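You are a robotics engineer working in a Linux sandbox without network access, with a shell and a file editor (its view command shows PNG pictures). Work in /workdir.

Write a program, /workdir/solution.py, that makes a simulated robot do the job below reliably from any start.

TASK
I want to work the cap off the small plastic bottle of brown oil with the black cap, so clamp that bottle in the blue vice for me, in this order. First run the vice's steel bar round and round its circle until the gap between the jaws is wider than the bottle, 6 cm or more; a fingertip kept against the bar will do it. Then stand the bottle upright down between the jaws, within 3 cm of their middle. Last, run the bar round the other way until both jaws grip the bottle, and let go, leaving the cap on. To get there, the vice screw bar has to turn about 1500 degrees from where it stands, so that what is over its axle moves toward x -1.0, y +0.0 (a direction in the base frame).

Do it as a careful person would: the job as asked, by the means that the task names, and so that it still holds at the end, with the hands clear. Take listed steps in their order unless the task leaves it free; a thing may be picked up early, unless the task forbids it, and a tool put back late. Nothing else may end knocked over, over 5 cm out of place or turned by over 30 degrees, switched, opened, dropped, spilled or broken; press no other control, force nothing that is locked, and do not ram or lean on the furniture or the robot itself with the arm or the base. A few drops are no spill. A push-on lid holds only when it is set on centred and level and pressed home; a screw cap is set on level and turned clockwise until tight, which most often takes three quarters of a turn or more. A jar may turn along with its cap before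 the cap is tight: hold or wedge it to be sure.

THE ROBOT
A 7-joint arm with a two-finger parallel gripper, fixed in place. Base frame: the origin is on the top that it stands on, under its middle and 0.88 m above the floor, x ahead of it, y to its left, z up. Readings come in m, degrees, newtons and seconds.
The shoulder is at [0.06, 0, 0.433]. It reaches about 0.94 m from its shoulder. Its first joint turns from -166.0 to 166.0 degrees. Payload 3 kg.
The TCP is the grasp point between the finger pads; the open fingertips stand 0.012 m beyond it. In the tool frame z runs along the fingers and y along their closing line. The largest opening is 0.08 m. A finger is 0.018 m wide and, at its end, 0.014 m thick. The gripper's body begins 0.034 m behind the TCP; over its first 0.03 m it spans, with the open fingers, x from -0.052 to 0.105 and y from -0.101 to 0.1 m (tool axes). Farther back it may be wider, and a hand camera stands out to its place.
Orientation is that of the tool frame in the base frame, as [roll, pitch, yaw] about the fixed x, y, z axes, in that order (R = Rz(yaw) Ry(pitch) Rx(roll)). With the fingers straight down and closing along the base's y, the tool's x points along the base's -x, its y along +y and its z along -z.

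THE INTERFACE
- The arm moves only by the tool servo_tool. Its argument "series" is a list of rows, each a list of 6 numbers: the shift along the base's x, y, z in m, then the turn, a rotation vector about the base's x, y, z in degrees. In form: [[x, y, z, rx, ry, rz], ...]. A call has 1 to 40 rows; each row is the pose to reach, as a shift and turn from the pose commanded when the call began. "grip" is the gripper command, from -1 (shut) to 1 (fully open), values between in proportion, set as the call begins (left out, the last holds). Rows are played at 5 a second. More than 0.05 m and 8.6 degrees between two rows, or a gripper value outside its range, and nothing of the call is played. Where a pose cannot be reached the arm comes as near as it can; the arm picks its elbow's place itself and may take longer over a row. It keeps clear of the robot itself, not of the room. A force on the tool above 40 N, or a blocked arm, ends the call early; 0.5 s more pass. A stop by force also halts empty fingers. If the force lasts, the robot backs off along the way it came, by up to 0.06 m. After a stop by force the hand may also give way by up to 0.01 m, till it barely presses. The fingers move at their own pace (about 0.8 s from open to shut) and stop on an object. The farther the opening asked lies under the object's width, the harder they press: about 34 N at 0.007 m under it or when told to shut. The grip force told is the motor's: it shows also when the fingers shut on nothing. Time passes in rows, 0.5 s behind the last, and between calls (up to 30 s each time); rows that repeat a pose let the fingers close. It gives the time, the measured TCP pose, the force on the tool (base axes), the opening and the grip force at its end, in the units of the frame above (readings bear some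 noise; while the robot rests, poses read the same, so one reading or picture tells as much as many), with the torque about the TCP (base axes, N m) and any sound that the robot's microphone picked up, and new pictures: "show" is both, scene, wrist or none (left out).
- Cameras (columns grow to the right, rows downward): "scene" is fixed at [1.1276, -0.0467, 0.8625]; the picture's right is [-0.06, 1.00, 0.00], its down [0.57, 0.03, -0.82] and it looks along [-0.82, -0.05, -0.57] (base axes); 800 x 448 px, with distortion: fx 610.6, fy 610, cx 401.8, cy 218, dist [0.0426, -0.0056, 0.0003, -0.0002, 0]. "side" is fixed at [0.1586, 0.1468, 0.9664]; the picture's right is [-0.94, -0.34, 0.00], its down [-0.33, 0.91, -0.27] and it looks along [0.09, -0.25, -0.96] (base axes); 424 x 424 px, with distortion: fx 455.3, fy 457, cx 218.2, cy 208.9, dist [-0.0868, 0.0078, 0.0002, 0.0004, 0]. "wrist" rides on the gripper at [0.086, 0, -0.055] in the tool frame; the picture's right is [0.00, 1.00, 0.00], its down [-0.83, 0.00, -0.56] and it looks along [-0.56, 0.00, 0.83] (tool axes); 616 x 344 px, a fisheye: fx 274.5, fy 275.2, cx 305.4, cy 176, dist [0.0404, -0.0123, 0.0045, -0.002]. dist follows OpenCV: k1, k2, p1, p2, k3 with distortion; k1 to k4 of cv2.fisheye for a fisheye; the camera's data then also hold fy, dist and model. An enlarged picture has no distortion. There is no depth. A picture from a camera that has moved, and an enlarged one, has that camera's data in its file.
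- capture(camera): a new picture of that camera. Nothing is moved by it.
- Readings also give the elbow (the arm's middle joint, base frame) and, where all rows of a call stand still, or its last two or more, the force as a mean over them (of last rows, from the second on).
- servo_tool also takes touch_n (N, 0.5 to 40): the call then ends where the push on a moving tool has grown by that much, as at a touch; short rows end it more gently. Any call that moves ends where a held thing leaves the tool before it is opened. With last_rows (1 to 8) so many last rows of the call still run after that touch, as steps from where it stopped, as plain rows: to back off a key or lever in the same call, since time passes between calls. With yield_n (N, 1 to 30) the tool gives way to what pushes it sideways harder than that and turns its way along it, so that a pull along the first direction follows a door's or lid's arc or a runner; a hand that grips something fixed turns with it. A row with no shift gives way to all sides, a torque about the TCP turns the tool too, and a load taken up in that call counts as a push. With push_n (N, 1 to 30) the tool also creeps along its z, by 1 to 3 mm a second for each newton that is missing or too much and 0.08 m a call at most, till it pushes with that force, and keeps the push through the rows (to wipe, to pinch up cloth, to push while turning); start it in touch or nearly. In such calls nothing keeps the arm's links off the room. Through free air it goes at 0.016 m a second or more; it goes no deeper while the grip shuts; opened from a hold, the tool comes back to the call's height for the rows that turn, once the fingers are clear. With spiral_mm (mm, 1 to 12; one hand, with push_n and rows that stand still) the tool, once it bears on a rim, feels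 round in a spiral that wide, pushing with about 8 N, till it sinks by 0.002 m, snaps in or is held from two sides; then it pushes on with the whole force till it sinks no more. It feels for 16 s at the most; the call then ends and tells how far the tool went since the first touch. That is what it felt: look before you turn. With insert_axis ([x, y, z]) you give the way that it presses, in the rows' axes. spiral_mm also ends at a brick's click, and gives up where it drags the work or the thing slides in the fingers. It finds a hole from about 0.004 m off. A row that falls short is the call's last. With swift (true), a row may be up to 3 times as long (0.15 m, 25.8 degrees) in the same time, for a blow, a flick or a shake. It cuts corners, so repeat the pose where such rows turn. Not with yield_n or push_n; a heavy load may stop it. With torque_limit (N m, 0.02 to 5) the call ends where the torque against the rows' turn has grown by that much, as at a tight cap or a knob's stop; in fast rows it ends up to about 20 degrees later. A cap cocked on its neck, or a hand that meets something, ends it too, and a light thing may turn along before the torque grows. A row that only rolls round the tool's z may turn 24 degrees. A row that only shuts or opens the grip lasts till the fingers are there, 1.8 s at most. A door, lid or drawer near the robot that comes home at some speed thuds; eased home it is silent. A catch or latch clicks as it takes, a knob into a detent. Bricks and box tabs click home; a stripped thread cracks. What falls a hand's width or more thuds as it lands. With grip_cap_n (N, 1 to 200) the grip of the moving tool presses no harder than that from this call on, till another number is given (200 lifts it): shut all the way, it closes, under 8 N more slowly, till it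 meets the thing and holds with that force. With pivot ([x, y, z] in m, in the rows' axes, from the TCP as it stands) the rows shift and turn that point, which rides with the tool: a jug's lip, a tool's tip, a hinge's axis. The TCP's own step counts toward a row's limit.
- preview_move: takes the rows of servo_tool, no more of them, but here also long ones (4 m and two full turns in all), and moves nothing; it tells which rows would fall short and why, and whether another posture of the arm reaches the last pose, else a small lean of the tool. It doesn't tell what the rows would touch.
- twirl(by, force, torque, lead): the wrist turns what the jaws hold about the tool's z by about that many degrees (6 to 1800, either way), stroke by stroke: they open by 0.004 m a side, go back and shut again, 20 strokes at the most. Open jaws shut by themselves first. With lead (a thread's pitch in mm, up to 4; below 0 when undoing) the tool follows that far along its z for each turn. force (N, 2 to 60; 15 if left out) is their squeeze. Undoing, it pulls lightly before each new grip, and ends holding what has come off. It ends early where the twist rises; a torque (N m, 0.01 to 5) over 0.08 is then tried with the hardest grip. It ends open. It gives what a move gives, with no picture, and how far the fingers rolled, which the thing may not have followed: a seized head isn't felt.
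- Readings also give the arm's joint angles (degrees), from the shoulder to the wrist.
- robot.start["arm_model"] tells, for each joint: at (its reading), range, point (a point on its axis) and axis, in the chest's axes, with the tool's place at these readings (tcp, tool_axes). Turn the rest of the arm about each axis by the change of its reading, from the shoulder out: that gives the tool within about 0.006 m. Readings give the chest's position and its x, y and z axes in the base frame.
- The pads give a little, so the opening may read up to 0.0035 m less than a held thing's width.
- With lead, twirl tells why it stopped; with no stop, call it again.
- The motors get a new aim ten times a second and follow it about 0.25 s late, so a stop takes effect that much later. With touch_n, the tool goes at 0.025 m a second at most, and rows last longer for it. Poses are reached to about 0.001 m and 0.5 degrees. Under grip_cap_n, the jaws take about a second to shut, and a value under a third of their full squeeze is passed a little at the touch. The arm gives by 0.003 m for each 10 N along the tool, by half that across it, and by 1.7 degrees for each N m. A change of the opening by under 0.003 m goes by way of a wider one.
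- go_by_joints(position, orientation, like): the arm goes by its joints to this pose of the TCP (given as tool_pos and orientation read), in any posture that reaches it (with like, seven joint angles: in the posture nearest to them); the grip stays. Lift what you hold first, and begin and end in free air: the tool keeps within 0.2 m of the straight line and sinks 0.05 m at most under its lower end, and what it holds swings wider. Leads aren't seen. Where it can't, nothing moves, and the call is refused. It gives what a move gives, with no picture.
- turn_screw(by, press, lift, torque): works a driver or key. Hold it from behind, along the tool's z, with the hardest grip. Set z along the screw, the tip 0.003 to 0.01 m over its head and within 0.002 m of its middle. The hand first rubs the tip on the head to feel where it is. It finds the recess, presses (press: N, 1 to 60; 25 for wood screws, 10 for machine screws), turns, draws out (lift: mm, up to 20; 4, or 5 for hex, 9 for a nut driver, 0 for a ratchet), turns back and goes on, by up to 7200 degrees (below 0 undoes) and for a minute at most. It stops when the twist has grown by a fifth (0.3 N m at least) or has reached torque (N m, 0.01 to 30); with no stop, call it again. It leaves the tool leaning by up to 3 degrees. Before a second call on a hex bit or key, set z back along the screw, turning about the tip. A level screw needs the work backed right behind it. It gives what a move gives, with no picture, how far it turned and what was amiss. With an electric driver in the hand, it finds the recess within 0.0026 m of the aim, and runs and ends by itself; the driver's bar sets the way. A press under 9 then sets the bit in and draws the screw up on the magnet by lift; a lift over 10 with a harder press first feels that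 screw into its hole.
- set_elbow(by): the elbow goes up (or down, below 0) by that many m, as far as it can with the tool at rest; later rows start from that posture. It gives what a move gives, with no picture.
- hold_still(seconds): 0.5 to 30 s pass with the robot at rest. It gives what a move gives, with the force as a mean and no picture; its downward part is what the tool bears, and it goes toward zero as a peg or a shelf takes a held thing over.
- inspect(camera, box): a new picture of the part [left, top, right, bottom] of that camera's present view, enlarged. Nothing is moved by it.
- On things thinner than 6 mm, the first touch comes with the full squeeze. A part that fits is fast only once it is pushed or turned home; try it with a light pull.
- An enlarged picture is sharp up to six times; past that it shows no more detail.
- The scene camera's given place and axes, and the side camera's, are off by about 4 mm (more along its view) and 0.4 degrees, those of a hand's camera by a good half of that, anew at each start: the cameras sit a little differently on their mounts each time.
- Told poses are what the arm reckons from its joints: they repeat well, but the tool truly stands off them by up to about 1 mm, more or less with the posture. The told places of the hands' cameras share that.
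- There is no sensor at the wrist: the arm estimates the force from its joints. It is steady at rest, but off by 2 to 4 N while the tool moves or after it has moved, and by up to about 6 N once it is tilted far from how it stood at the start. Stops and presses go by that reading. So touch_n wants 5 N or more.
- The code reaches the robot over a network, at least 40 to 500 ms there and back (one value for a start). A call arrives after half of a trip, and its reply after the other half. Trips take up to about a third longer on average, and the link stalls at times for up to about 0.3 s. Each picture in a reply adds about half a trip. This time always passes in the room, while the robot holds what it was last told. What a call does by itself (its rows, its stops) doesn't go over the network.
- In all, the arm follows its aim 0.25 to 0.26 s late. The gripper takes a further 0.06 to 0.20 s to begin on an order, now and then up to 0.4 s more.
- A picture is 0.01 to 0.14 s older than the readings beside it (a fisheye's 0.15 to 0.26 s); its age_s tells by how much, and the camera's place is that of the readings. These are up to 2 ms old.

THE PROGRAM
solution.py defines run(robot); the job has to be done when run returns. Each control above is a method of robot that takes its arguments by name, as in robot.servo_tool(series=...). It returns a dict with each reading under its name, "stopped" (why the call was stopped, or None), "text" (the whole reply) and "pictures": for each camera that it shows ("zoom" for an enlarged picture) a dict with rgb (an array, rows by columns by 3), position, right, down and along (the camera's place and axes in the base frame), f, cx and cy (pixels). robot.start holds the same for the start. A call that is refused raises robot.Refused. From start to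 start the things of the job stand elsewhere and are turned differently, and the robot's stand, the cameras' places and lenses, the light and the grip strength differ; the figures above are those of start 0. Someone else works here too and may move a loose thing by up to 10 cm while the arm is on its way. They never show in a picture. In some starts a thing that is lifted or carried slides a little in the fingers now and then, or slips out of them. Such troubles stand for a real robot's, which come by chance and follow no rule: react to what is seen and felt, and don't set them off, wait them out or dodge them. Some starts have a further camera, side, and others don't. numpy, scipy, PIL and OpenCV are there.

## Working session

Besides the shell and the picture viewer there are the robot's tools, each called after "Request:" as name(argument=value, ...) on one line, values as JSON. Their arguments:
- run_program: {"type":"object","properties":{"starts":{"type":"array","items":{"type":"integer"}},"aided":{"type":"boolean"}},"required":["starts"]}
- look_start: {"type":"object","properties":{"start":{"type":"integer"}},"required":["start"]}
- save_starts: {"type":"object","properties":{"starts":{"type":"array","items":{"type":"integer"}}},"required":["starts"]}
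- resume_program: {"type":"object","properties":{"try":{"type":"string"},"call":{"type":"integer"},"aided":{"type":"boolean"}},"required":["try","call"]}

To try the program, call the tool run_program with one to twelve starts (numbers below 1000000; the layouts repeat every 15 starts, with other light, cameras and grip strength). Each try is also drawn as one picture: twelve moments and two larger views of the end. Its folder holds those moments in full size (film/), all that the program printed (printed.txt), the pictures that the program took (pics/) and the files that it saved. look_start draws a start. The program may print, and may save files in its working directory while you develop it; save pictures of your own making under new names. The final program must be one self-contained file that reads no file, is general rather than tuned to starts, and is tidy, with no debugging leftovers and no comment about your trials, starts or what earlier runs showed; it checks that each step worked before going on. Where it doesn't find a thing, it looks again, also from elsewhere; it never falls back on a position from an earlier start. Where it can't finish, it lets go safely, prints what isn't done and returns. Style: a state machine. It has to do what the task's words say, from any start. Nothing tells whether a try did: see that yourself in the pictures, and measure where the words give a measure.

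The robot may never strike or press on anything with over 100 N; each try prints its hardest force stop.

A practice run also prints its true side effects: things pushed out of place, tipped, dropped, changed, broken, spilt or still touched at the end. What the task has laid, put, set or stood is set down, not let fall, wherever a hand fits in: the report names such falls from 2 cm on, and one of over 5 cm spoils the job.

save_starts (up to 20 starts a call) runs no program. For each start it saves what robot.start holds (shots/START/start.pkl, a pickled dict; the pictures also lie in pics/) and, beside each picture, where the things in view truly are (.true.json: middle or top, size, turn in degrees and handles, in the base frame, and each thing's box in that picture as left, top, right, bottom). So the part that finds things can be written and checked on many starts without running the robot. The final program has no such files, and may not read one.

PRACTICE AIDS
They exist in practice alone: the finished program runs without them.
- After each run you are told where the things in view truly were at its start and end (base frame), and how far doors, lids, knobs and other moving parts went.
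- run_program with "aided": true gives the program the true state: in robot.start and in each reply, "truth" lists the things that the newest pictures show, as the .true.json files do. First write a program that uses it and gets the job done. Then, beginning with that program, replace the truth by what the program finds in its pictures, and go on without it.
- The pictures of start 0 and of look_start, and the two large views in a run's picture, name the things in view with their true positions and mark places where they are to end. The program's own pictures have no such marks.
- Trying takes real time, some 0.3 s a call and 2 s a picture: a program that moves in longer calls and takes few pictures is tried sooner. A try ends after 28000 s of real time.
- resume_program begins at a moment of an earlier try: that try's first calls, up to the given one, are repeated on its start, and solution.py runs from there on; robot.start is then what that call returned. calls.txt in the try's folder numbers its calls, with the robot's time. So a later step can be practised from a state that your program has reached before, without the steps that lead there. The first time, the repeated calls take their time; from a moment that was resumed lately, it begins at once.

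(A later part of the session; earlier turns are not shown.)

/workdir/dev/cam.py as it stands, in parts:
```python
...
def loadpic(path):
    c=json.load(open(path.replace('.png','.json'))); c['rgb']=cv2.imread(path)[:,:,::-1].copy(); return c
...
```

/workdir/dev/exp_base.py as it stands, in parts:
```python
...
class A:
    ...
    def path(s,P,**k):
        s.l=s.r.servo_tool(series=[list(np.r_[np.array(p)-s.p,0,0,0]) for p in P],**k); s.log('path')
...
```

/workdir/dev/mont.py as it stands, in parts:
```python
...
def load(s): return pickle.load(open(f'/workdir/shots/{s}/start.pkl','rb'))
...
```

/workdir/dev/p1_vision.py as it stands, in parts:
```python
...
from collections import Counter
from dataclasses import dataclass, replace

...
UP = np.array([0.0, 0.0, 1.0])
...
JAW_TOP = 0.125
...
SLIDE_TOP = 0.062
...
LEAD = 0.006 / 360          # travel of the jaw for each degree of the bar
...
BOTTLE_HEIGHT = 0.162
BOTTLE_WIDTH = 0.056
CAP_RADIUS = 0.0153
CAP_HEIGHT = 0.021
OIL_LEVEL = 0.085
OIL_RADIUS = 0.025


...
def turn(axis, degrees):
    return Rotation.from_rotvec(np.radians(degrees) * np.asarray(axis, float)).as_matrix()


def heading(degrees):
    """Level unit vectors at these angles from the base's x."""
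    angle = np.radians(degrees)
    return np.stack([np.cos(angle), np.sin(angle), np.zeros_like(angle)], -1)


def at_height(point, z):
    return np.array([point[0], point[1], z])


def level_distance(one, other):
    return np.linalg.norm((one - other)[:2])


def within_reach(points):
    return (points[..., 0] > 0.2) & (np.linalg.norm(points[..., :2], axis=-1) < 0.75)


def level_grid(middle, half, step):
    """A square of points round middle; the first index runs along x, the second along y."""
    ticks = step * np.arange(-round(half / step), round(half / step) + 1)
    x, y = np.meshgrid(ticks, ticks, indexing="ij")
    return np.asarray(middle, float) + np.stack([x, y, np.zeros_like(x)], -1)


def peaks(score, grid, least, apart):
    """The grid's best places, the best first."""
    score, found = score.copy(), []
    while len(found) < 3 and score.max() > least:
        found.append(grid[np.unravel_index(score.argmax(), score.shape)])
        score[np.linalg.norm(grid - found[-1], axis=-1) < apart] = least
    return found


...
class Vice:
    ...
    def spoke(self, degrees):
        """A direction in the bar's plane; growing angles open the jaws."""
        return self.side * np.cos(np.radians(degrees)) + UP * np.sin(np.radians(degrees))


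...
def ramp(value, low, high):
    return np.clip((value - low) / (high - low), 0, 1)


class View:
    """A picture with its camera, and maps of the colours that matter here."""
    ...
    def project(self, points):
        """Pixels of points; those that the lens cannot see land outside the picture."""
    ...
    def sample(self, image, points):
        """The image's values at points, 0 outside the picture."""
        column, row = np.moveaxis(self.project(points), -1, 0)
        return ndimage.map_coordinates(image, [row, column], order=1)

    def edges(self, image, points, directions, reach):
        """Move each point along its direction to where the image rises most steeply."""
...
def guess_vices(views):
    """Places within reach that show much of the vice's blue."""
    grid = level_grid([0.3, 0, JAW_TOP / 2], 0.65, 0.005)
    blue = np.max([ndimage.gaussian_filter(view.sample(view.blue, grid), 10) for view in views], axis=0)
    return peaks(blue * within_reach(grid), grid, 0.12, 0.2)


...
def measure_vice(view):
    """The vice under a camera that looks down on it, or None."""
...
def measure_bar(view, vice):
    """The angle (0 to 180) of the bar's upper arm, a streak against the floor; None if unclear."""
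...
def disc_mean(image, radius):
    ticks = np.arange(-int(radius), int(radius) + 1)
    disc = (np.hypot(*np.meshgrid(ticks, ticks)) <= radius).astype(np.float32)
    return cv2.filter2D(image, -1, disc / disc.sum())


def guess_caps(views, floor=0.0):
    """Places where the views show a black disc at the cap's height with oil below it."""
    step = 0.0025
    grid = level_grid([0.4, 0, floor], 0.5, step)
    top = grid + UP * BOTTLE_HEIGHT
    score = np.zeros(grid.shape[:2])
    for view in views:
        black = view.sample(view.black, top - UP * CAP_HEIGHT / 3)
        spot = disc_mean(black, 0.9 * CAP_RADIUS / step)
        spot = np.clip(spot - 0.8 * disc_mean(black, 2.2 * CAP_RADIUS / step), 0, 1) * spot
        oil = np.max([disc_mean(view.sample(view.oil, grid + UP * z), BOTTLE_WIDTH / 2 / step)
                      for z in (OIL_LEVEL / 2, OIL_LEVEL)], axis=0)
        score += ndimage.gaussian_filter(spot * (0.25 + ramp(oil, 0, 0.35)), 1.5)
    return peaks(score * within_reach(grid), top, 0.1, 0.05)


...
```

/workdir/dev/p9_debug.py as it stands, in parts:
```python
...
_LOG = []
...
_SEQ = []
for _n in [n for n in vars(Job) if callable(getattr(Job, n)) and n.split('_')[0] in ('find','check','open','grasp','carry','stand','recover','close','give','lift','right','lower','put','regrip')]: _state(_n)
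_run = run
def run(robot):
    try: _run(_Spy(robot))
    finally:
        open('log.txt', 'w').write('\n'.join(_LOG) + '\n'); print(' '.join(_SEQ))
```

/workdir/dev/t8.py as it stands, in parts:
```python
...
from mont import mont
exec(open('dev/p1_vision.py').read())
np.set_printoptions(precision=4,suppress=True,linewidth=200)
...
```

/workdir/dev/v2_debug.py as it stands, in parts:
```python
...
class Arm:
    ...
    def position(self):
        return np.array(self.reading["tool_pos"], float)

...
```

```bash
cd /workdir && python - <<'E'
s=open('dev/p1_vision.py').read()
a=s.index("def guess_caps("); 
s=s[:a]+'''def guess_caps(views):
    """Places on the bench or the vice where the views agree on a black disc with oil below it."""
    step = 0.003
    tops = np.array([level_grid([0.45, 0, floor + BOTTLE_HEIGHT], 0.45, step) for floor in np.linspace(0, JAW_TOP, 9)])
    scores = []
    for top in tops:
        spots, oils = [], []
        for view in views:
            black = view.sample(view.black, top - UP * CAP_HEIGHT / 3)
            spot = disc_mean(black, 0.9 * CAP_RADIUS / step)
            spot *= np.clip(spot - 0.8 * disc_mean(black, 2.2 * CAP_RADIUS / step), 0, 1)
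            spots.append(ndimage.gaussian_filter(spot, 1.5))
            oils.append(disc_mean(view.sample(view.oil, top - UP * SHOULDER_DEPTH * 1.4), BOTTLE_WIDTH / 2 / step))
        scores.append((np.mean(spots, axis=0) + np.min(spots, axis=0)) * ramp(np.mean(oils, axis=0), 0, 0.25))
    return peaks(np.array(scores) * within_reach(tops), tops, 0.08, 0.04)


def measure_cap(view, guess):
    """The middle of the upright cap's top, from its outline near guess, or None."""
    top = np.asarray(guess, float)
    ways = heading(np.arange(0.0, 360.0, 6.0))
    side_shows = ways @ (view.position - top) > CAP_RADIUS
    light = np.log(np.minimum(view.light, 0.75))

    def outline(place):
        return place + CAP_RADIUS * ways - np.outer(side_shows, UP) * CAP_HEIGHT

    def contrast(place):
        return view.sample(light, outline(place) + 0.002 * ways) - view.sample(light, outline(place) - 0.002 * ways)

    places = level_grid(top, 0.014, 0.001).reshape(-1, 1, 3)
    top = places[np.minimum(contrast(places), 0.5).mean(1).argmax(), 0]
    for reach in (0.003, 0.0015):
        seen = view.project(view.edges(light, outline(top), ways, reach))
        normals = view.project(outline(top) + 0.001 * ways) - view.project(outline(top))
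        normals /= np.sum(normals ** 2, axis=1, keepdims=True) + 1e-9
        fit = optimize.least_squares(lambda place: np.sum((view.project(outline(place)) - seen) * normals, axis=1),
                                     top, loss="cauchy", f_scale=0.25, x_scale=0.001)
        top = fit.x
    is_round = np.mean((np.abs(fit.fun) < 0.6) & (contrast(top) > 0.12))
    is_black = view.sample(view.black, top + 0.75 * CAP_RADIUS * ways).mean()
    measure_cap.info = (round(float(is_round), 2), round(float(is_black), 2), round(float(np.percentile(contrast(top), 30)), 2))
    return top if is_round > 0.6 and is_black > 0.6 else None


def measure_tilt(view, cap):
    """How far the held bottle's foot has swung towards the base's x, from the oil in its shoulder."""
    grid = level_grid(cap - SHOULDER_DEPTH * UP, 0.05, 0.0005)
    strip = np.abs(grid[0, :, 1] - cap[1]) < OIL_RADIUS / 4
    oil = ndimage.gaussian_filter1d(view.sample(view.oil, grid[:, strip]).mean(1), 2)
    if oil.max() < 0.5:
        return 0.0
    edge = grid[np.argmax(oil > oil.max() / 2), 0, 0]
    return float(np.degrees(np.arctan2(edge + OIL_RADIUS - cap[0], SHOULDER_DEPTH)))
'''
s=s.replace("OIL_LEVEL = 0.085\nOIL_RADIUS = 0.025\n","SHOULDER_DEPTH = 0.054      # from the cap's top down to where the body is at its full width\nOIL_RADIUS = 0.027\n")
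s=s.replace('''        found.append(grid[np.unravel_index(score.argmax(), score.shape)])
''','''        found.append(grid[np.unravel_index(score.argmax(), score.shape)])
        peaks.info = (peaks.info if found[1:] else []) + [round(float(score.max()), 2)]
''')
open('dev/p1_vision.py','w').write(s)
E
cat > dev/t9.py <<'E'
import sys,glob,pickle,time,re; sys.path.insert(0,'dev')
from cam import loadpic
exec(open('dev/p1_vision.py').read())
np.set_printoptions(precision=3,suppress=True,linewidth=200)
CO=turn([0,1,0],34)@np.diag([-1.,1,-1])@[0.086,0,-0.055]
for d in sorted(glob.glob('runs/012_*')):
    out,p,p2,t=pickle.load(open(d+'/tilts.pkl','rb')); r=[]
    for tilt,pic,b,l,tcp in out:
        v=View(pic); cap=measure_cap(v,tcp+0.011*UP)
        r.append((tilt,measure_cap.info[0],round(measure_tilt(v,tcp+0.011*UP if cap is None else cap))))
    g=guess_caps([View(p),View(p2)])
    print(d[5:],r,'after drop:',g[:1],peaks.info if g else '')
for d in sorted(glob.glob('runs/009_*')+glob.glob('runs/008_start1?')):
    out=[]; infos=[]
    for p in sorted(glob.glob(d+'/pics/*.png'))[3:]:
        c=loadpic(p); tcp=c['position']-CO; z=tcp[2]
        if 'scene' in p:
            t0=time.time(); g=guess_caps([v,View(c)]); out+= [g[0],peaks.info]; dt=time.time()-t0; continue
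        v=View(c)
        if abs(z-.301)<.003: 
            cap=measure_cap(v,tcp+0.011*UP); out.append(None if cap is None else round(measure_tilt(v,cap)));infos.append(measure_cap.info)
        if abs(z-.151)<.003: measure_cap(v,tcp+0.011*UP); infos.append(measure_cap.info)
        if abs(z-.212)<.003: cap=measure_cap(v,g[0]); err=cap-g[0] if cap is not None else None; infos.append(measure_cap.info)
    measure_cap(v,np.array([v.position[0],-.138,.224])); infos.append(measure_cap.info)
    print(d[14:],*out,'err',err,[i[0] for i in infos],np.min(infos,0)[1:])
print(dt)
E
python dev/t9.py
```

```text
012_start0 [(-14, 0.92, -13), (-7, 0.98, -7), (7, 0.77, 5), (14, 0.62, 12)] after drop: [array([0.39 , 0.174, 0.162])] [0.37, 0.36, 0.31]
012_start1 [(-14, 0.95, -13), (-7, 0.97, -7), (7, 0.77, 5), (14, 0.65, 10)] after drop: [array([0.333, 0.039, 0.162])] [0.68, 0.18, 0.16]
012_start2 [(-14, 0.93, -13), (-7, 0.97, -7), (7, 0.75, 5), (14, 0.65, 12)] after drop: [] 
012_start4 [(-14, 0.9, -21), (-7, 0.93, -9), (7, 0.78, 5), (14, 0.62, 12)] after drop: [] 
012_start5 [(-14, 0.95, -14), (-7, 0.9, -7), (7, 0.8, 4), (14, 0.58, 15)] after drop: [] 
012_start6 [(-14, 0.98, -13), (-7, 0.98, -7), (7, 0.67, 6), (14, 0.28, 10)] after drop: [array([0.483, 0.111, 0.209])] [0.11]
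10 [0.366 0.075 0.162] [1.08, 0.83, 0.41] -2 0 1 err [0.002 0.005 0.001] [1.0, 1.0, 0.82, 0.82, 0.83, 1.0] [1.  0.5]
11 [0.408 0.075 0.162] [1.03, 0.96, 0.41] -2 -1 -1 err [0.    0.001 0.003] [1.0, 0.92, 0.83, 0.77, 0.8, 1.0] [1.   0.45]
12 [0.381 0.084 0.162] [1.02, 0.7, 0.68] -2 0 0 err [-0.     0.004 -0.001] [1.0, 1.0, 0.92, 0.95, 0.97, 1.0] [1.   0.51]
13 [0.378 0.084 0.162] [1.14, 0.67, 0.25] -2 -1 -1 err [-0.002  0.004 -0.004] [1.0, 1.0, 0.78, 0.78, 0.8, 1.0] [1.   0.48]
14 [0.357 0.048 0.162] [1.06, 0.21, 0.1] -2 -1 -1 err [ 0.001 -0.    -0.004] [1.0, 1.0, 0.82, 0.82, 0.83, 1.0] [1.   0.48]
15 [0.318 0.087 0.162] [1.0, 0.48, 0.31] -2 -1 -1 err [-0.003  0.001 -0.002] [1.0, 0.98, 0.8, 0.82, 0.8, 1.0] [1.   0.46]
16 [0.339 0.033 0.162] [0.59, 0.46, 0.24] -1 1 2 err [-0.002  0.003 -0.001] [1.0, 0.95, 0.85, 0.82, 0.85, 1.0] [1.   0.46]
17 [0.408 0.09  0.162] [1.03, 0.44, 0.34] -2 0 0 err [-0.001  0.002 -0.002] [1.0, 1.0, 0.83, 0.82, 0.83, 1.0] [1.   0.48]
18 [0.378 0.036 0.162] [1.03, 0.37, 0.28] -1 1 1 err [0.001 0.002 0.003] [1.0, 0.97, 0.83, 0.82, 0.82, 1.0] [1.   0.42]
101 [0.405 0.075 0.162] [0.98, 0.82, 0.5] -1 -1 -1 err [-0.001 -0.001 -0.006] [1.0, 1.0, 0.8, 0.8, 0.8, 1.0] [1.   0.54]
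102 [0.378 0.087 0.162] [1.18, 0.91, 0.46] -2 -1 -1 err [-0.     0.001  0.   ] [1.0, 1.0, 0.78, 0.78, 0.78, 1.0] [1.   0.55]
103 [0.381 0.084 0.162] [0.64, 0.58, 0.54] -1 2 1 err [-0.007  0.002 -0.006] [1.0, 1.0, 0.82, 0.8, 0.82, 1.0] [1.   0.45]
104 [0.36  0.048 0.162] [0.97, 0.4, 0.28] -1 1 1 err [-0.002  0.002  0.001] [1.0, 1.0, 0.8, 0.8, 0.83, 1.0] [1.   0.43]
105 [0.321 0.081 0.162] [0.84, 0.6, 0.57] -2 -1 -1 err [-0.004  0.009 -0.002] [1.0, 1.0, 0.98, 0.82, 0.85, 0.83, 1.0] [1.   0.49]
106 [0.336 0.033 0.162] [0.89, 0.5, 0.29] -1 0 0 err [-0.001  0.006  0.002] [1.0, 1.0, 0.9, 0.83, 0.83, 1.0] [1.  0.5]
107 [0.408 0.087 0.162] [1.05, 0.57, 0.25] -2 0 0 err [-0.001  0.006 -0.002] [1.0, 0.98, 0.87, 0.87, 0.87, 1.0] [1.  0.5]
108 [0.378 0.039 0.162] [0.95, 0.32, 0.22] -1 0 0 err [ 0.003 -0.001 -0.002] [1.0, 1.0, 0.88, 0.83, 0.88, 1.0] [1.   0.43]
109 [0.36  0.066 0.162] [0.94, 0.23, 0.2] -2 0 -1 err [-0.002 -0.002 -0.002] [1.0, 1.0, 0.83, 0.8, 0.82, 1.0] [1.   0.43]
110 [0.378 0.054 0.162] [1.02, 0.44, 0.3] -1 1 1 err [ 0.    -0.002 -0.004] [1.0, 0.98, 0.8, 0.8, 0.8, 1.0] [1.   0.47]
111 [0.423 0.045 0.162] [1.02, 0.55, 0.23] -1 1 0 err [-0.002 -0.    -0.005] [1.0, 1.0, 0.83, 0.82, 0.83, 1.0] [1.   0.52]
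112 [0.33  0.069 0.162] [0.98, 0.4, 0.38] -1 0 0 err [-0.002  0.004 -0.003] [1.0, 1.0, 0.78, 0.8, 0.78, 1.0] [1.   0.49]
0.4749901294708252
```

```bash
cd /workdir && cat > dev/p2_motion.py <<'E'


# ---------------------------------------------------------------- moving

# The hand leans so that its camera looks straight down; this also keeps the wrist off the base.
LEANING = turn([0, 1, 0], 34) @ np.diag([-1.0, 1.0, -1.0])
CAMERA_OFFSET = LEANING @ [0.086, 0, -0.055]
BENCH_POSTURE = [-15, 0, 0, 130, 0, 80, -10]
BAR_POSTURE = [-60, 30, 0, 115, 25, 80, 20]
TRAVEL_HEIGHT = 0.31
LOOKOUT_HEIGHT = 0.37
REST_HEIGHT = 0.42
LOOKOUTS = np.array([[0.4, 0.15, 0], [0.45, -0.25, 0], [0.3, 0, 0], [0.5, 0.3, 0]])
OPEN, SHUT = 1, -1
FULL_OPENING = 0.08

CRANK_RADIUS = 0.057
CRANK_DIP = 7               # keeps the wrist high enough for the shoulder at the circle's bottom
FINGER_LAG = 16             # the fingertips' middle trails the bar by this angle
WANTED_GAP = 0.075
LEAST_GAP = 0.070
GRIP_PUSH = 15              # a push on the bar that only gripping jaws withstand
GRASP_DEPTH = 0.011         # of the TCP under the cap's top
HANG = BOTTLE_HEIGHT - GRASP_DEPTH
CARRY_HEIGHT = JAW_TOP + 0.025 + HANG


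class Trouble(Exception):
    """The job cannot go on."""


def facing(vice, dip):
    """The hand pointing along the axle at the bar with its camera on top, dipped by an angle."""
    return turn(vice.side, -dip) @ np.column_stack([UP, vice.side, -vice.out])


class Arm:
    """The robot, moved by absolute poses."""

    def __init__(self, robot):
        self.robot = robot
        self.reading = robot.start

    @property
    def position(self):
        return np.array(self.reading["tool_pos"], float)

    @property
    def rotation(self):
        return Rotation.from_euler("xyz", self.reading["orientation"], degrees=True).as_matrix()

    @property
    def force(self):
        return np.array(self.reading.get("mean force", self.reading["force"]), float)

    @property
    def opening(self):
        return self.reading["gripper_width"]

    @property
    def holding(self):
        return self.reading["grasp_force"] > 3 and 0.01 < self.opening < 0.07

    def look(self, camera="wrist"):
        return View(self.robot.capture(camera=camera)["pictures"][camera])

    def play(self, rows, **options):
        self.reading = self.robot.servo_tool(series=np.asarray(rows, float).tolist(), **options)

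    def nudge(self, shift):
        """Shift the commanded pose a little and settle there; against a thing this builds up a push."""
        self.play([[*shift, 0, 0, 0]] * 3)

    def wait(self, seconds):
        self.reading = self.robot.hold_still(seconds=seconds)

    def grip(self, command):
        self.play(np.zeros((1, 6)), grip=command)

    def follow(self, points, rotation, **options):
        """Pass through the points, turning evenly to rotation. Tells whether the last was reached."""
        twist = Rotation.from_matrix(rotation @ self.rotation.T).as_rotvec(degrees=True)
        rows = np.hstack([np.asarray(points) - self.position, np.linspace(0, twist, len(points) + 1)[1:]])
        self.play(np.vstack([rows, rows[-1]]), **options)
        return not self.reading["stopped"] and np.linalg.norm(self.position - points[-1]) < 0.005

    def move(self, target, rotation=None, step=0.035, **options):
        """Go straight to a pose. Tells whether it was reached."""
        rotation = self.rotation if rotation is None else rotation
        angle = np.degrees(Rotation.from_matrix(rotation @ self.rotation.T).magnitude())
        count = int(np.clip(np.ceil(max(np.linalg.norm(target - self.position) / step, angle / 7)), 1, 39))
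        return self.follow(np.linspace(self.position, target, count + 1)[1:], rotation, **options)

    def travel(self, target, rotation=None, **options):
        """A move through free air, which has to arrive."""
        if not (self.move(target, rotation, **options) or self.move(target, rotation, touch_n=10)):
            raise Trouble("the arm could not get where it had to")

    def swing(self, target, rotation, posture):
        """A move high over the bench that also brings the joints to a good posture."""
        angles = Rotation.from_matrix(rotation).as_euler("xyz", degrees=True)
        with suppress(self.robot.Refused):
            self.reading = self.robot.go_by_joints(position=target.tolist(), orientation=angles.tolist(), like=posture)
        self.travel(target, rotation)

    def rise(self, height=TRAVEL_HEIGHT):
        if self.position[2] < height - 0.005:
            self.travel(at_height(self.position, height))

    def look_down_on(self, place, height):
        """Bring the hand's camera straight over a place and take a picture."""
        self.rise()
        self.swing(at_height(place - CAMERA_OFFSET, height), LEANING, BENCH_POSTURE)
        return self.look()

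    def set_down(self, height):
        """Lower what is held till it is borne from below. Tells whether that came near this TCP height."""
        lowest = at_height(self.position, height - 0.01)
        while self.holding and self.position[2] > lowest[2] + 0.002:
            self.move(lowest, step=0.004, touch_n=6)
            touch = self.position[2]
            self.nudge(-0.002 * UP)
            if self.position[2] > touch - 0.001:
                self.nudge(0.002 * UP)
                return self.holding and touch < height + 0.025
        return False

    def let_go(self):
        """Ease the grip first, so that the pads do not flick what they held; then open and draw back."""
        self.grip(min(2 * (self.opening + 0.005) / FULL_OPENING - 1, OPEN))
        self.grip(OPEN)
        self.draw_back()

    def draw_back(self):
        self.travel(self.position - 0.07 * self.rotation[:, 2], step=0.02)


class Crank:
    """The shut fingertips at the vice's bar. Follows the bar's angle and the jaws' gap as it winds."""

    def __init__(self, arm, vice, bar):
        self.arm, self.vice = arm, replace(vice)
        self.hand = facing(vice, CRANK_DIP)
        self.finger = 90.0 if abs(bar - 90) > 50 else bar + np.copysign(50, 90 - bar)
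        self.bar = bar if bar < self.finger else bar - 180      # the bar's arm that closing pushes on
        self.idle_force = np.zeros(3)

    def pushed(self, finger):
        """How far the bar turns if the fingertips go to this angle."""
        return np.clip(self.bar, finger + FINGER_LAG - 180, finger - FINGER_LAG) - self.bar

    def point(self, finger):
        return self.vice.hub + self.vice.out * LEAD * self.pushed(finger) + CRANK_RADIUS * self.vice.spoke(finger)

    def angle_for(self, gap):
        """The fingertips' angle at which the jaws will have this gap."""
        by = (gap - self.vice.gap) / LEAD
        return self.bar + by + (180 - FINGER_LAG if by > 0 else FINGER_LAG)

    def reckon(self, near):
        """Update the angles and the gap from where the tool is, within half a turn of near."""
        offset = self.arm.position - self.vice.hub
        angle = np.degrees(np.arctan2(offset @ UP, offset @ self.vice.side))
        self.finger = near + (angle - near + 180) % 360 - 180
        by = self.pushed(self.finger)
        self.bar += by
        self.vice.gap += LEAD * by

    def high_pose(self):
        return at_height(self.vice.hub + 0.1 * self.vice.out, TRAVEL_HEIGHT), facing(self.vice, 40)

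    def enter(self):
        """Put the fingertips into the bar's circle, beside the bar. If they meet something, back out and say so."""
        arm, start = self.arm, self.point(self.finger)
        arm.swing(*self.high_pose(), BAR_POSTURE)
        arm.travel(at_height(start + 0.08 * self.vice.out, 0.16), self.hand, grip=SHUT)
        arm.travel(start + 0.035 * self.vice.out, self.hand)
        inside = arm.move(start, self.hand, step=0.005, touch_n=10)
        self.idle_force = arm.force
        if not inside:
            self.back_out()
        return inside

    def wind(self, goal, step=15, **options):
        """Run the fingertips round to an angle. Tells whether they got there without a stop."""
        longest = min(330, 36 * step)
        while abs(goal - self.finger) > 3:
            by = np.clip(goal - self.finger, -longest, longest)
            angles = self.finger + np.linspace(0, by, int(np.ceil(abs(by) / step)) + 1)[1:]
            arrived = self.arm.follow([self.point(angle) for angle in angles], self.hand, **options)
            self.reckon(self.finger + by / 2)
            if not arrived:
                return False
            if abs(by) < longest:
                break
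        return True

    def resistance(self):
        """The force with which the bar resists closing."""
        return (self.arm.force - self.idle_force) @ self.vice.spoke(self.finger + 90)

    def tighten(self):
        """Push on in small steps. The jaws grip once the resistance is firm and does not fade at rest."""
        slack_steps = 0
        for _ in range(40):
            if self.resistance() >= GRIP_PUSH:
                self.arm.wait(4)
                if self.resistance() >= 0.85 * GRIP_PUSH:
                    return True
            slack_steps += self.resistance() < 0.45 * GRIP_PUSH
            if slack_steps > 5:
                break
            self.arm.nudge(self.point(self.finger - 2) - self.point(self.finger))
            self.reckon(self.finger)
        return False

    def clamp(self, width):
        """Wind shut, briskly till near a thing of this width and then by feel. Tells whether the jaws grip."""
        if self.vice.gap > width + 0.003:
            self.wind(self.angle_for(width + 0.003))
        last = self.angle_for(min(width, self.vice.gap) - 0.005)
        for _ in range(20):
            if self.finger < last or self.wind(last, step=4, touch_n=10):
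                break
            if self.tighten():
                return True
        return False

    def leave(self):
        """Take the fingertips off the bar, to the highest free part of its circle, and out."""
        free = np.linspace(self.bar + 40, self.bar + 140, 21)
        self.wind(free[np.sin(np.radians(free)).argmax()])
        self.back_out()

    def back_out(self):
        arm = self.arm
        arm.travel(arm.position + 0.035 * self.vice.out, self.hand, step=0.02)
        arm.travel(at_height(arm.position + 0.045 * self.vice.out, 0.16), self.hand)
        arm.travel(*self.high_pose(), grip=OPEN)


# ---------------------------------------------------------------- the job

class Job:
    """Each state is a method that does one step, checks it, and returns the next state (None: done)."""

    STEPS = ["opening the vice", "standing the bottle between the jaws", "clamping the bottle"]
    MOST_VISITS = 8

    def __init__(self, robot):
        self.robot, self.arm = robot, Arm(robot)
        self.vice = None        # as last measured
        self.bar = None         # the bar's angle, as last measured
        self.cap = None         # the middle of the standing bottle's top, as last measured
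        self.taken_at = None    # where the TCP was when it took the bottle
        self.visits = Counter()
        self.steps_done = 0

    def run(self):
        state = self.find_vice
        try:
            while state:
                self.visits[state.__name__] += 1
                if self.visits[state.__name__] > self.MOST_VISITS:
                    raise Trouble(f"the step {state.__name__} keeps coming round")
                state = state()
        except (Trouble, self.robot.Refused) as trouble:
            self.give_up(trouble)

    # ---- states: opening the vice

    def find_vice(self):
        for views in self.searches([View(picture) for picture in self.robot.start["pictures"].values()]):
            for guess in guess_vices(views):
                self.vice = measure_vice(self.arm.look_down_on(guess, LOOKOUT_HEIGHT))
                if self.vice:
                    return self.check_gap
        raise Trouble("the vice was not found")

    def check_gap(self):
        self.survey_vice()
        if self.vice.gap < LEAST_GAP:
            self.steps_done = 0
            return self.open_vice
        print(f"The jaws stand {100 * self.vice.gap:.1f} cm apart.")
        self.steps_done = 1
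        return self.find_bottle

    def open_vice(self):
        crank = Crank(self.arm, self.vice, self.bar)
        if crank.enter():
            crank.wind(crank.angle_for(WANTED_GAP))
            crank.leave()
        return self.check_gap

    # ---- states: standing the bottle between the jaws

    def find_bottle(self):
        for views in self.searches(self.views_of(self.vice.origin)):
            for guess in guess_caps(views):
                self.cap = self.hover_over(guess)
                if self.cap is not None:
                    return self.grasp_bottle
        raise Trouble("the bottle was not found standing upright anywhere")

    def grasp_bottle(self):
        arm, grasp = self.arm, self.cap - GRASP_DEPTH * UP
        arm.move(grasp, LEANING, step=0.01, touch_n=8)
        self.cap = measure_cap(arm.look(), self.cap)
        if self.cap is None or level_distance(self.cap, grasp) > 0.006 or np.linalg.norm(arm.position - grasp) > 0.005:
            arm.draw_back()
            return self.find_bottle
        arm.grip(SHUT)
        if abs(arm.opening - 2 * CAP_RADIUS) > 0.005:
            arm.let_go()
            return self.find_bottle
        self.taken_at = arm.position
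        return self.lift_bottle

    def lift_bottle(self):
        arm = self.arm
        if not self.carry_over(self.taken_at):
            return self.recover
        expected = self.cap + arm.position - self.taken_at
        cap = measure_cap(arm.look(), expected)
        has_slid = cap is None or np.linalg.norm(cap - expected) > 0.006
        return self.put_back if has_slid and self.visits["put_back"] < 2 else self.carry_bottle

    def carry_bottle(self):
        return self.stand_bottle if self.carry_over(self.vice.middle) else self.recover

    def stand_bottle(self):
        if self.stand_at(at_height(self.vice.middle, SLIDE_TOP + HANG)):
            return self.check_standing
        return self.put_back if self.arm.holding else self.recover

    def put_back(self):
        """Stand the bottle where it was taken from, for a fresh grip."""
        if self.carry_over(self.arm.position) and self.carry_over(self.taken_at) and self.stand_at(self.taken_at):
            return self.check_gap
        if self.arm.holding:
            raise Trouble("the bottle could not be set down")
        return self.recover

    def recover(self):
        print("The bottle has slipped out of the fingers.")
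        self.arm.let_go()
        return self.find_bottle

    def check_standing(self):
        if not self.bottle_in_vice():
            return self.check_gap
        self.steps_done = 2
        return self.close_vice

    # ---- states: clamping

    def close_vice(self):
        crank = Crank(self.arm, self.vice, self.bar)
        if not crank.enter():
            return self.check_standing
        gripped = crank.clamp(BOTTLE_WIDTH)
        crank.leave()
        return self.check_clamp if gripped else self.check_standing

    def check_clamp(self):
        if not self.bottle_in_vice() or abs(self.vice.gap - BOTTLE_WIDTH) > 0.004:
            return self.check_standing
        self.steps_done = 3
        return self.finish

    def finish(self):
        self.arm.rise(REST_HEIGHT)
        print(f"Done: the bottle stands clamped, cap on, with the jaws {100 * self.vice.gap:.1f} cm apart.")

    def give_up(self, trouble):
        """Set down what is held, get the hand clear, and tell what is left to do."""
        arm = self.arm
        with suppress(Trouble, self.robot.Refused):
            if arm.holding:
                self.put_back()
            elif arm.position[2] < TRAVEL_HEIGHT - 0.02:
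                arm.draw_back()
            arm.grip(OPEN)
            arm.rise(REST_HEIGHT)
        print(f"Stopped, as {trouble}. Not done: {', '.join(self.STEPS[self.steps_done:]) or 'moving clear'}.")

    # ---- what several states need

    def views_of(self, place):
        return [self.arm.look_down_on(place, LOOKOUT_HEIGHT), self.arm.look("scene")]

    def searches(self, first_views):
        """The given views, then fresh ones from one lookout after another."""
        yield first_views
        for lookout in LOOKOUTS:
            yield self.views_of(lookout)

    def survey_vice(self):
        """Measure the vice and its bar anew from above, and return the view used."""
        for out, side, up in ((0, 0, 0), (-0.02, 0, 0.03), (0.015, 0.02, 0.06), (0.03, -0.02, 0.02)):
            place = self.vice.middle + out * self.vice.out + side * self.vice.side
            view = self.arm.look_down_on(place, TRAVEL_HEIGHT + up)
            vice = measure_vice(view)
            bar = measure_bar(view, vice) if vice else None
            if bar is not None:
                self.vice, self.bar = vice, bar
                return view
        raise Trouble("the vice's jaws and bar could not be made out")

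    def bottle_in_vice(self):
        """Look whether the capped bottle stands upright on the slide, near the middle of the jaws."""
        view = self.survey_vice()
        expected = at_height(self.vice.middle, SLIDE_TOP + BOTTLE_HEIGHT)
        cap = measure_cap(view, expected)
        return cap is not None and level_distance(cap, expected) < 0.02 and abs(cap[2] - expected[2]) < 0.02

    def hover_over(self, guess):
        """Come down over a cap, looking anew at each stage. Returns the middle of its top, or None."""
        arm = self.arm
        arm.rise()
        for stage in range(4):
            height = max(guess[2] + 0.05, TRAVEL_HEIGHT) if stage == 0 else guess[2] + 0.05
            if not arm.move(at_height(guess - CAMERA_OFFSET, height), LEANING):
                return None
            cap = measure_cap(arm.look(), guess)
            if cap is None or abs(cap[2] - guess[2]) > 0.035:
                return None
            # The cap's size tells its height less well than the bench does, where the bottle stands on that.
            if cap[2] < BOTTLE_HEIGHT + 0.009:
                cap[2] = BOTTLE_HEIGHT
            if stage > 0 and np.linalg.norm(cap - guess) < 0.006:
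                return cap
            guess = cap
        return None

    def carry_over(self, place):
        """Bring the held bottle over a place, higher than the jaws. Tells whether it is still held."""
        arm, target = self.arm, at_height(place, CARRY_HEIGHT)
        if not arm.move(target, step=0.02) and arm.holding:
            arm.travel(target, step=0.01, touch_n=10)
        return arm.holding

    def stand_at(self, place):
        """Hold the bottle upright over a place of the TCP, set it down and let go. Tells whether it stands."""
        arm = self.arm
        view, expected = arm.look(), arm.position + GRASP_DEPTH * UP
        cap = measure_cap(view, expected)
        cap = expected if cap is None else cap
        tilt = np.clip(measure_tilt(view, cap), -20, 20)
        hand = turn([0, 1, 0], tilt if abs(tilt) > 3 else 0) @ arm.rotation
        arm.move(at_height(place + arm.position - cap, arm.position[2]), hand)
        if not arm.set_down(place[2]):
            return False
        arm.let_go()
        return True


def run(robot):
    Job(robot).run()
E
sed -i 's/^from dataclasses import/from contextlib import suppress\nfrom dataclasses import/' dev/p1_vision.py
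python - <<'E'
s=open('/workdir/dev/p9_debug.py').read()
s=s.replace("n.split('_')[0] in ('find','check','open','grasp','carry','stand','recover','close','give','lift','right','lower','put','regrip')]","n.split('_')[0] in ('find','check','open','grasp','carry','stand','recover','close','give','lift','put','finish') and n not in ('carry_over','stand_at')]")
s=s.replace("print(' '.join(_SEQ))","print(' '.join(_SEQ[4:]))")
open('/workdir/dev/p9_debug.py','w').write(s)
E
cat > dev/p8_faults.py <<'E'


# ================= staged faults (the robot itself stages them; needs aid) =================
def _truth(arm, name='linseed oil bottle'):
    for cam in ('wrist', 'scene'):
        t = {t['name']: t for t in arm.robot.capture(camera=cam)['truth']}
        if name in t: return np.array(t[name]['centre'])
def _relocate(arm, to, floor=0.0):
    p, R = arm.position, arm.rotation
    c = _truth(arm); g = c + 0.072 * UP
    arm.travel(g - 0.07 * LEANING[:, 2], LEANING, grip=OPEN); arm.move(g, LEANING, step=0.02); arm.grip(SHUT)
    to = to(c)
    arm.move(at_height(g, CARRY_HEIGHT)); arm.move(at_height(to, CARRY_HEIGHT)); arm.move(at_height(to, floor + HANG + 0.03))
    arm.set_down(floor + HANG - 0.02); arm.let_go(); arm.rise()
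    arm.travel(at_height(p, max(p[2], TRAVEL_HEIGHT)), R); arm.travel(p, R)
    _LOG.append('** relocated')
def _once(cls, name, before=None, after=None, nth=1):
    f = getattr(cls, name); n = [0]
    @_ft.wraps(f)
    def g(self, *a, **k):
        n[0] += 1; hit = n[0] == nth
        if hit and before: before(self)
        r = f(self, *a, **k)
        if hit and after: after(self)
        return r
    setattr(cls, name, g)
def _regrip(job, dz=0.0, tilt=0.0):
    arm = job.arm; p = arm.position; H = turn([0, 1, 0], tilt) @ LEANING
    arm.grip(0.0); arm.move(p + dz * UP, H); arm.grip(SHUT); arm.move(p + 0.04 * UP, H); arm.move(p + 0.15 * UP, LEANING)
def _drop(arm, z):
    arm.move(at_height(arm.position, z), step=0.01); arm.grip(-0.1); arm.move(arm.position + 0.01 * UP); arm.grip(SHUT)
def _boom(job): raise Trouble('of a staged fault')
def _shift_vice(job): job.vice.origin = job.vice.origin + [0, 0.02, 0]
def _steal(job):
    _relocate(job.arm, lambda c: job.taken_at)
_FAULTS = {
 (317, 87): ('moved to the base before the grasp', lambda: _once(Job, 'grasp_bottle', lambda j: _relocate(j.arm, lambda c: c + [-0.08, -0.05, 0]))),
 (336, 38): ('slid 8 mm', lambda: _once(Job, 'lift_bottle', lambda j: _regrip(j, dz=0.008))),
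 (407, 93): ('tilt +12', lambda: _once(Job, 'lift_bottle', lambda j: _regrip(j, tilt=12))),
 (380, 38): ('moved before the hover', lambda: _once(Job, 'hover_over', lambda j: (j.arm.travel(j.arm.position + [0, .15, 0]), _relocate(j.arm, lambda c: c + [0.06, 0.06, 0])))),
 (358, 67): ('tilt -12', lambda: _once(Job, 'lift_bottle', lambda j: _regrip(j, tilt=-12))),
 (379, 54): ('out at 2.5 cm', lambda: _once(Job, 'lift_bottle', lambda j: _drop(j.arm, 0.176))),
 (422, 45): ('out in the vice', lambda: _once(Job, 'stand_bottle', lambda j: _drop(j.arm, 0.24))),
 (329, 73): ('on the vice back', lambda: _once(Job, 'grasp_bottle', lambda j: _relocate(j.arm, lambda c: j.vice.origin + [0, 0.065, 0], 0.09))),
 (322, 56): ('give up holding', lambda: _once(Job, 'stand_bottle', _boom)),
 (357, 81): ('lands on a jaw', lambda: _once(Job, 'carry_bottle', _shift_vice)),
 (368, 79): ('taken out before closing', lambda: _once(Job, 'close_vice', _steal)),
 (407, 75): ('out from high', lambda: _once(Job, 'carry_bottle', lambda j: _drop(j.arm, 0.3))),
 (379, 90): ('slid 14 mm late', lambda: (_once(Job, 'lift_bottle', lambda j: (_regrip(j, dz=0.014), j.visits.update(put_back=2))))),
 (373, 88): ('give up at the bar', lambda: _once(Crank, 'tighten', _boom)),
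 (359, 49): ('moved 2.5 cm before the grasp', lambda: _once(Job, 'grasp_bottle', lambda j: _relocate(j.arm, lambda c: c + [0.0, 0.035, 0]))),
}
def _arm_fault(job):
    c = _truth(job.arm); name, f = _FAULTS[(round(c[0] * 1000), round(c[1] * 1000))]; print('FAULT:', name); f()
_once(Job, 'check_gap', _arm_fault)
E
cat dev/p1_vision.py dev/p2_motion.py dev/p9_debug.py dev/p8_faults.py > solution.py && python -c "import solution"
```

```text
(no output)
```

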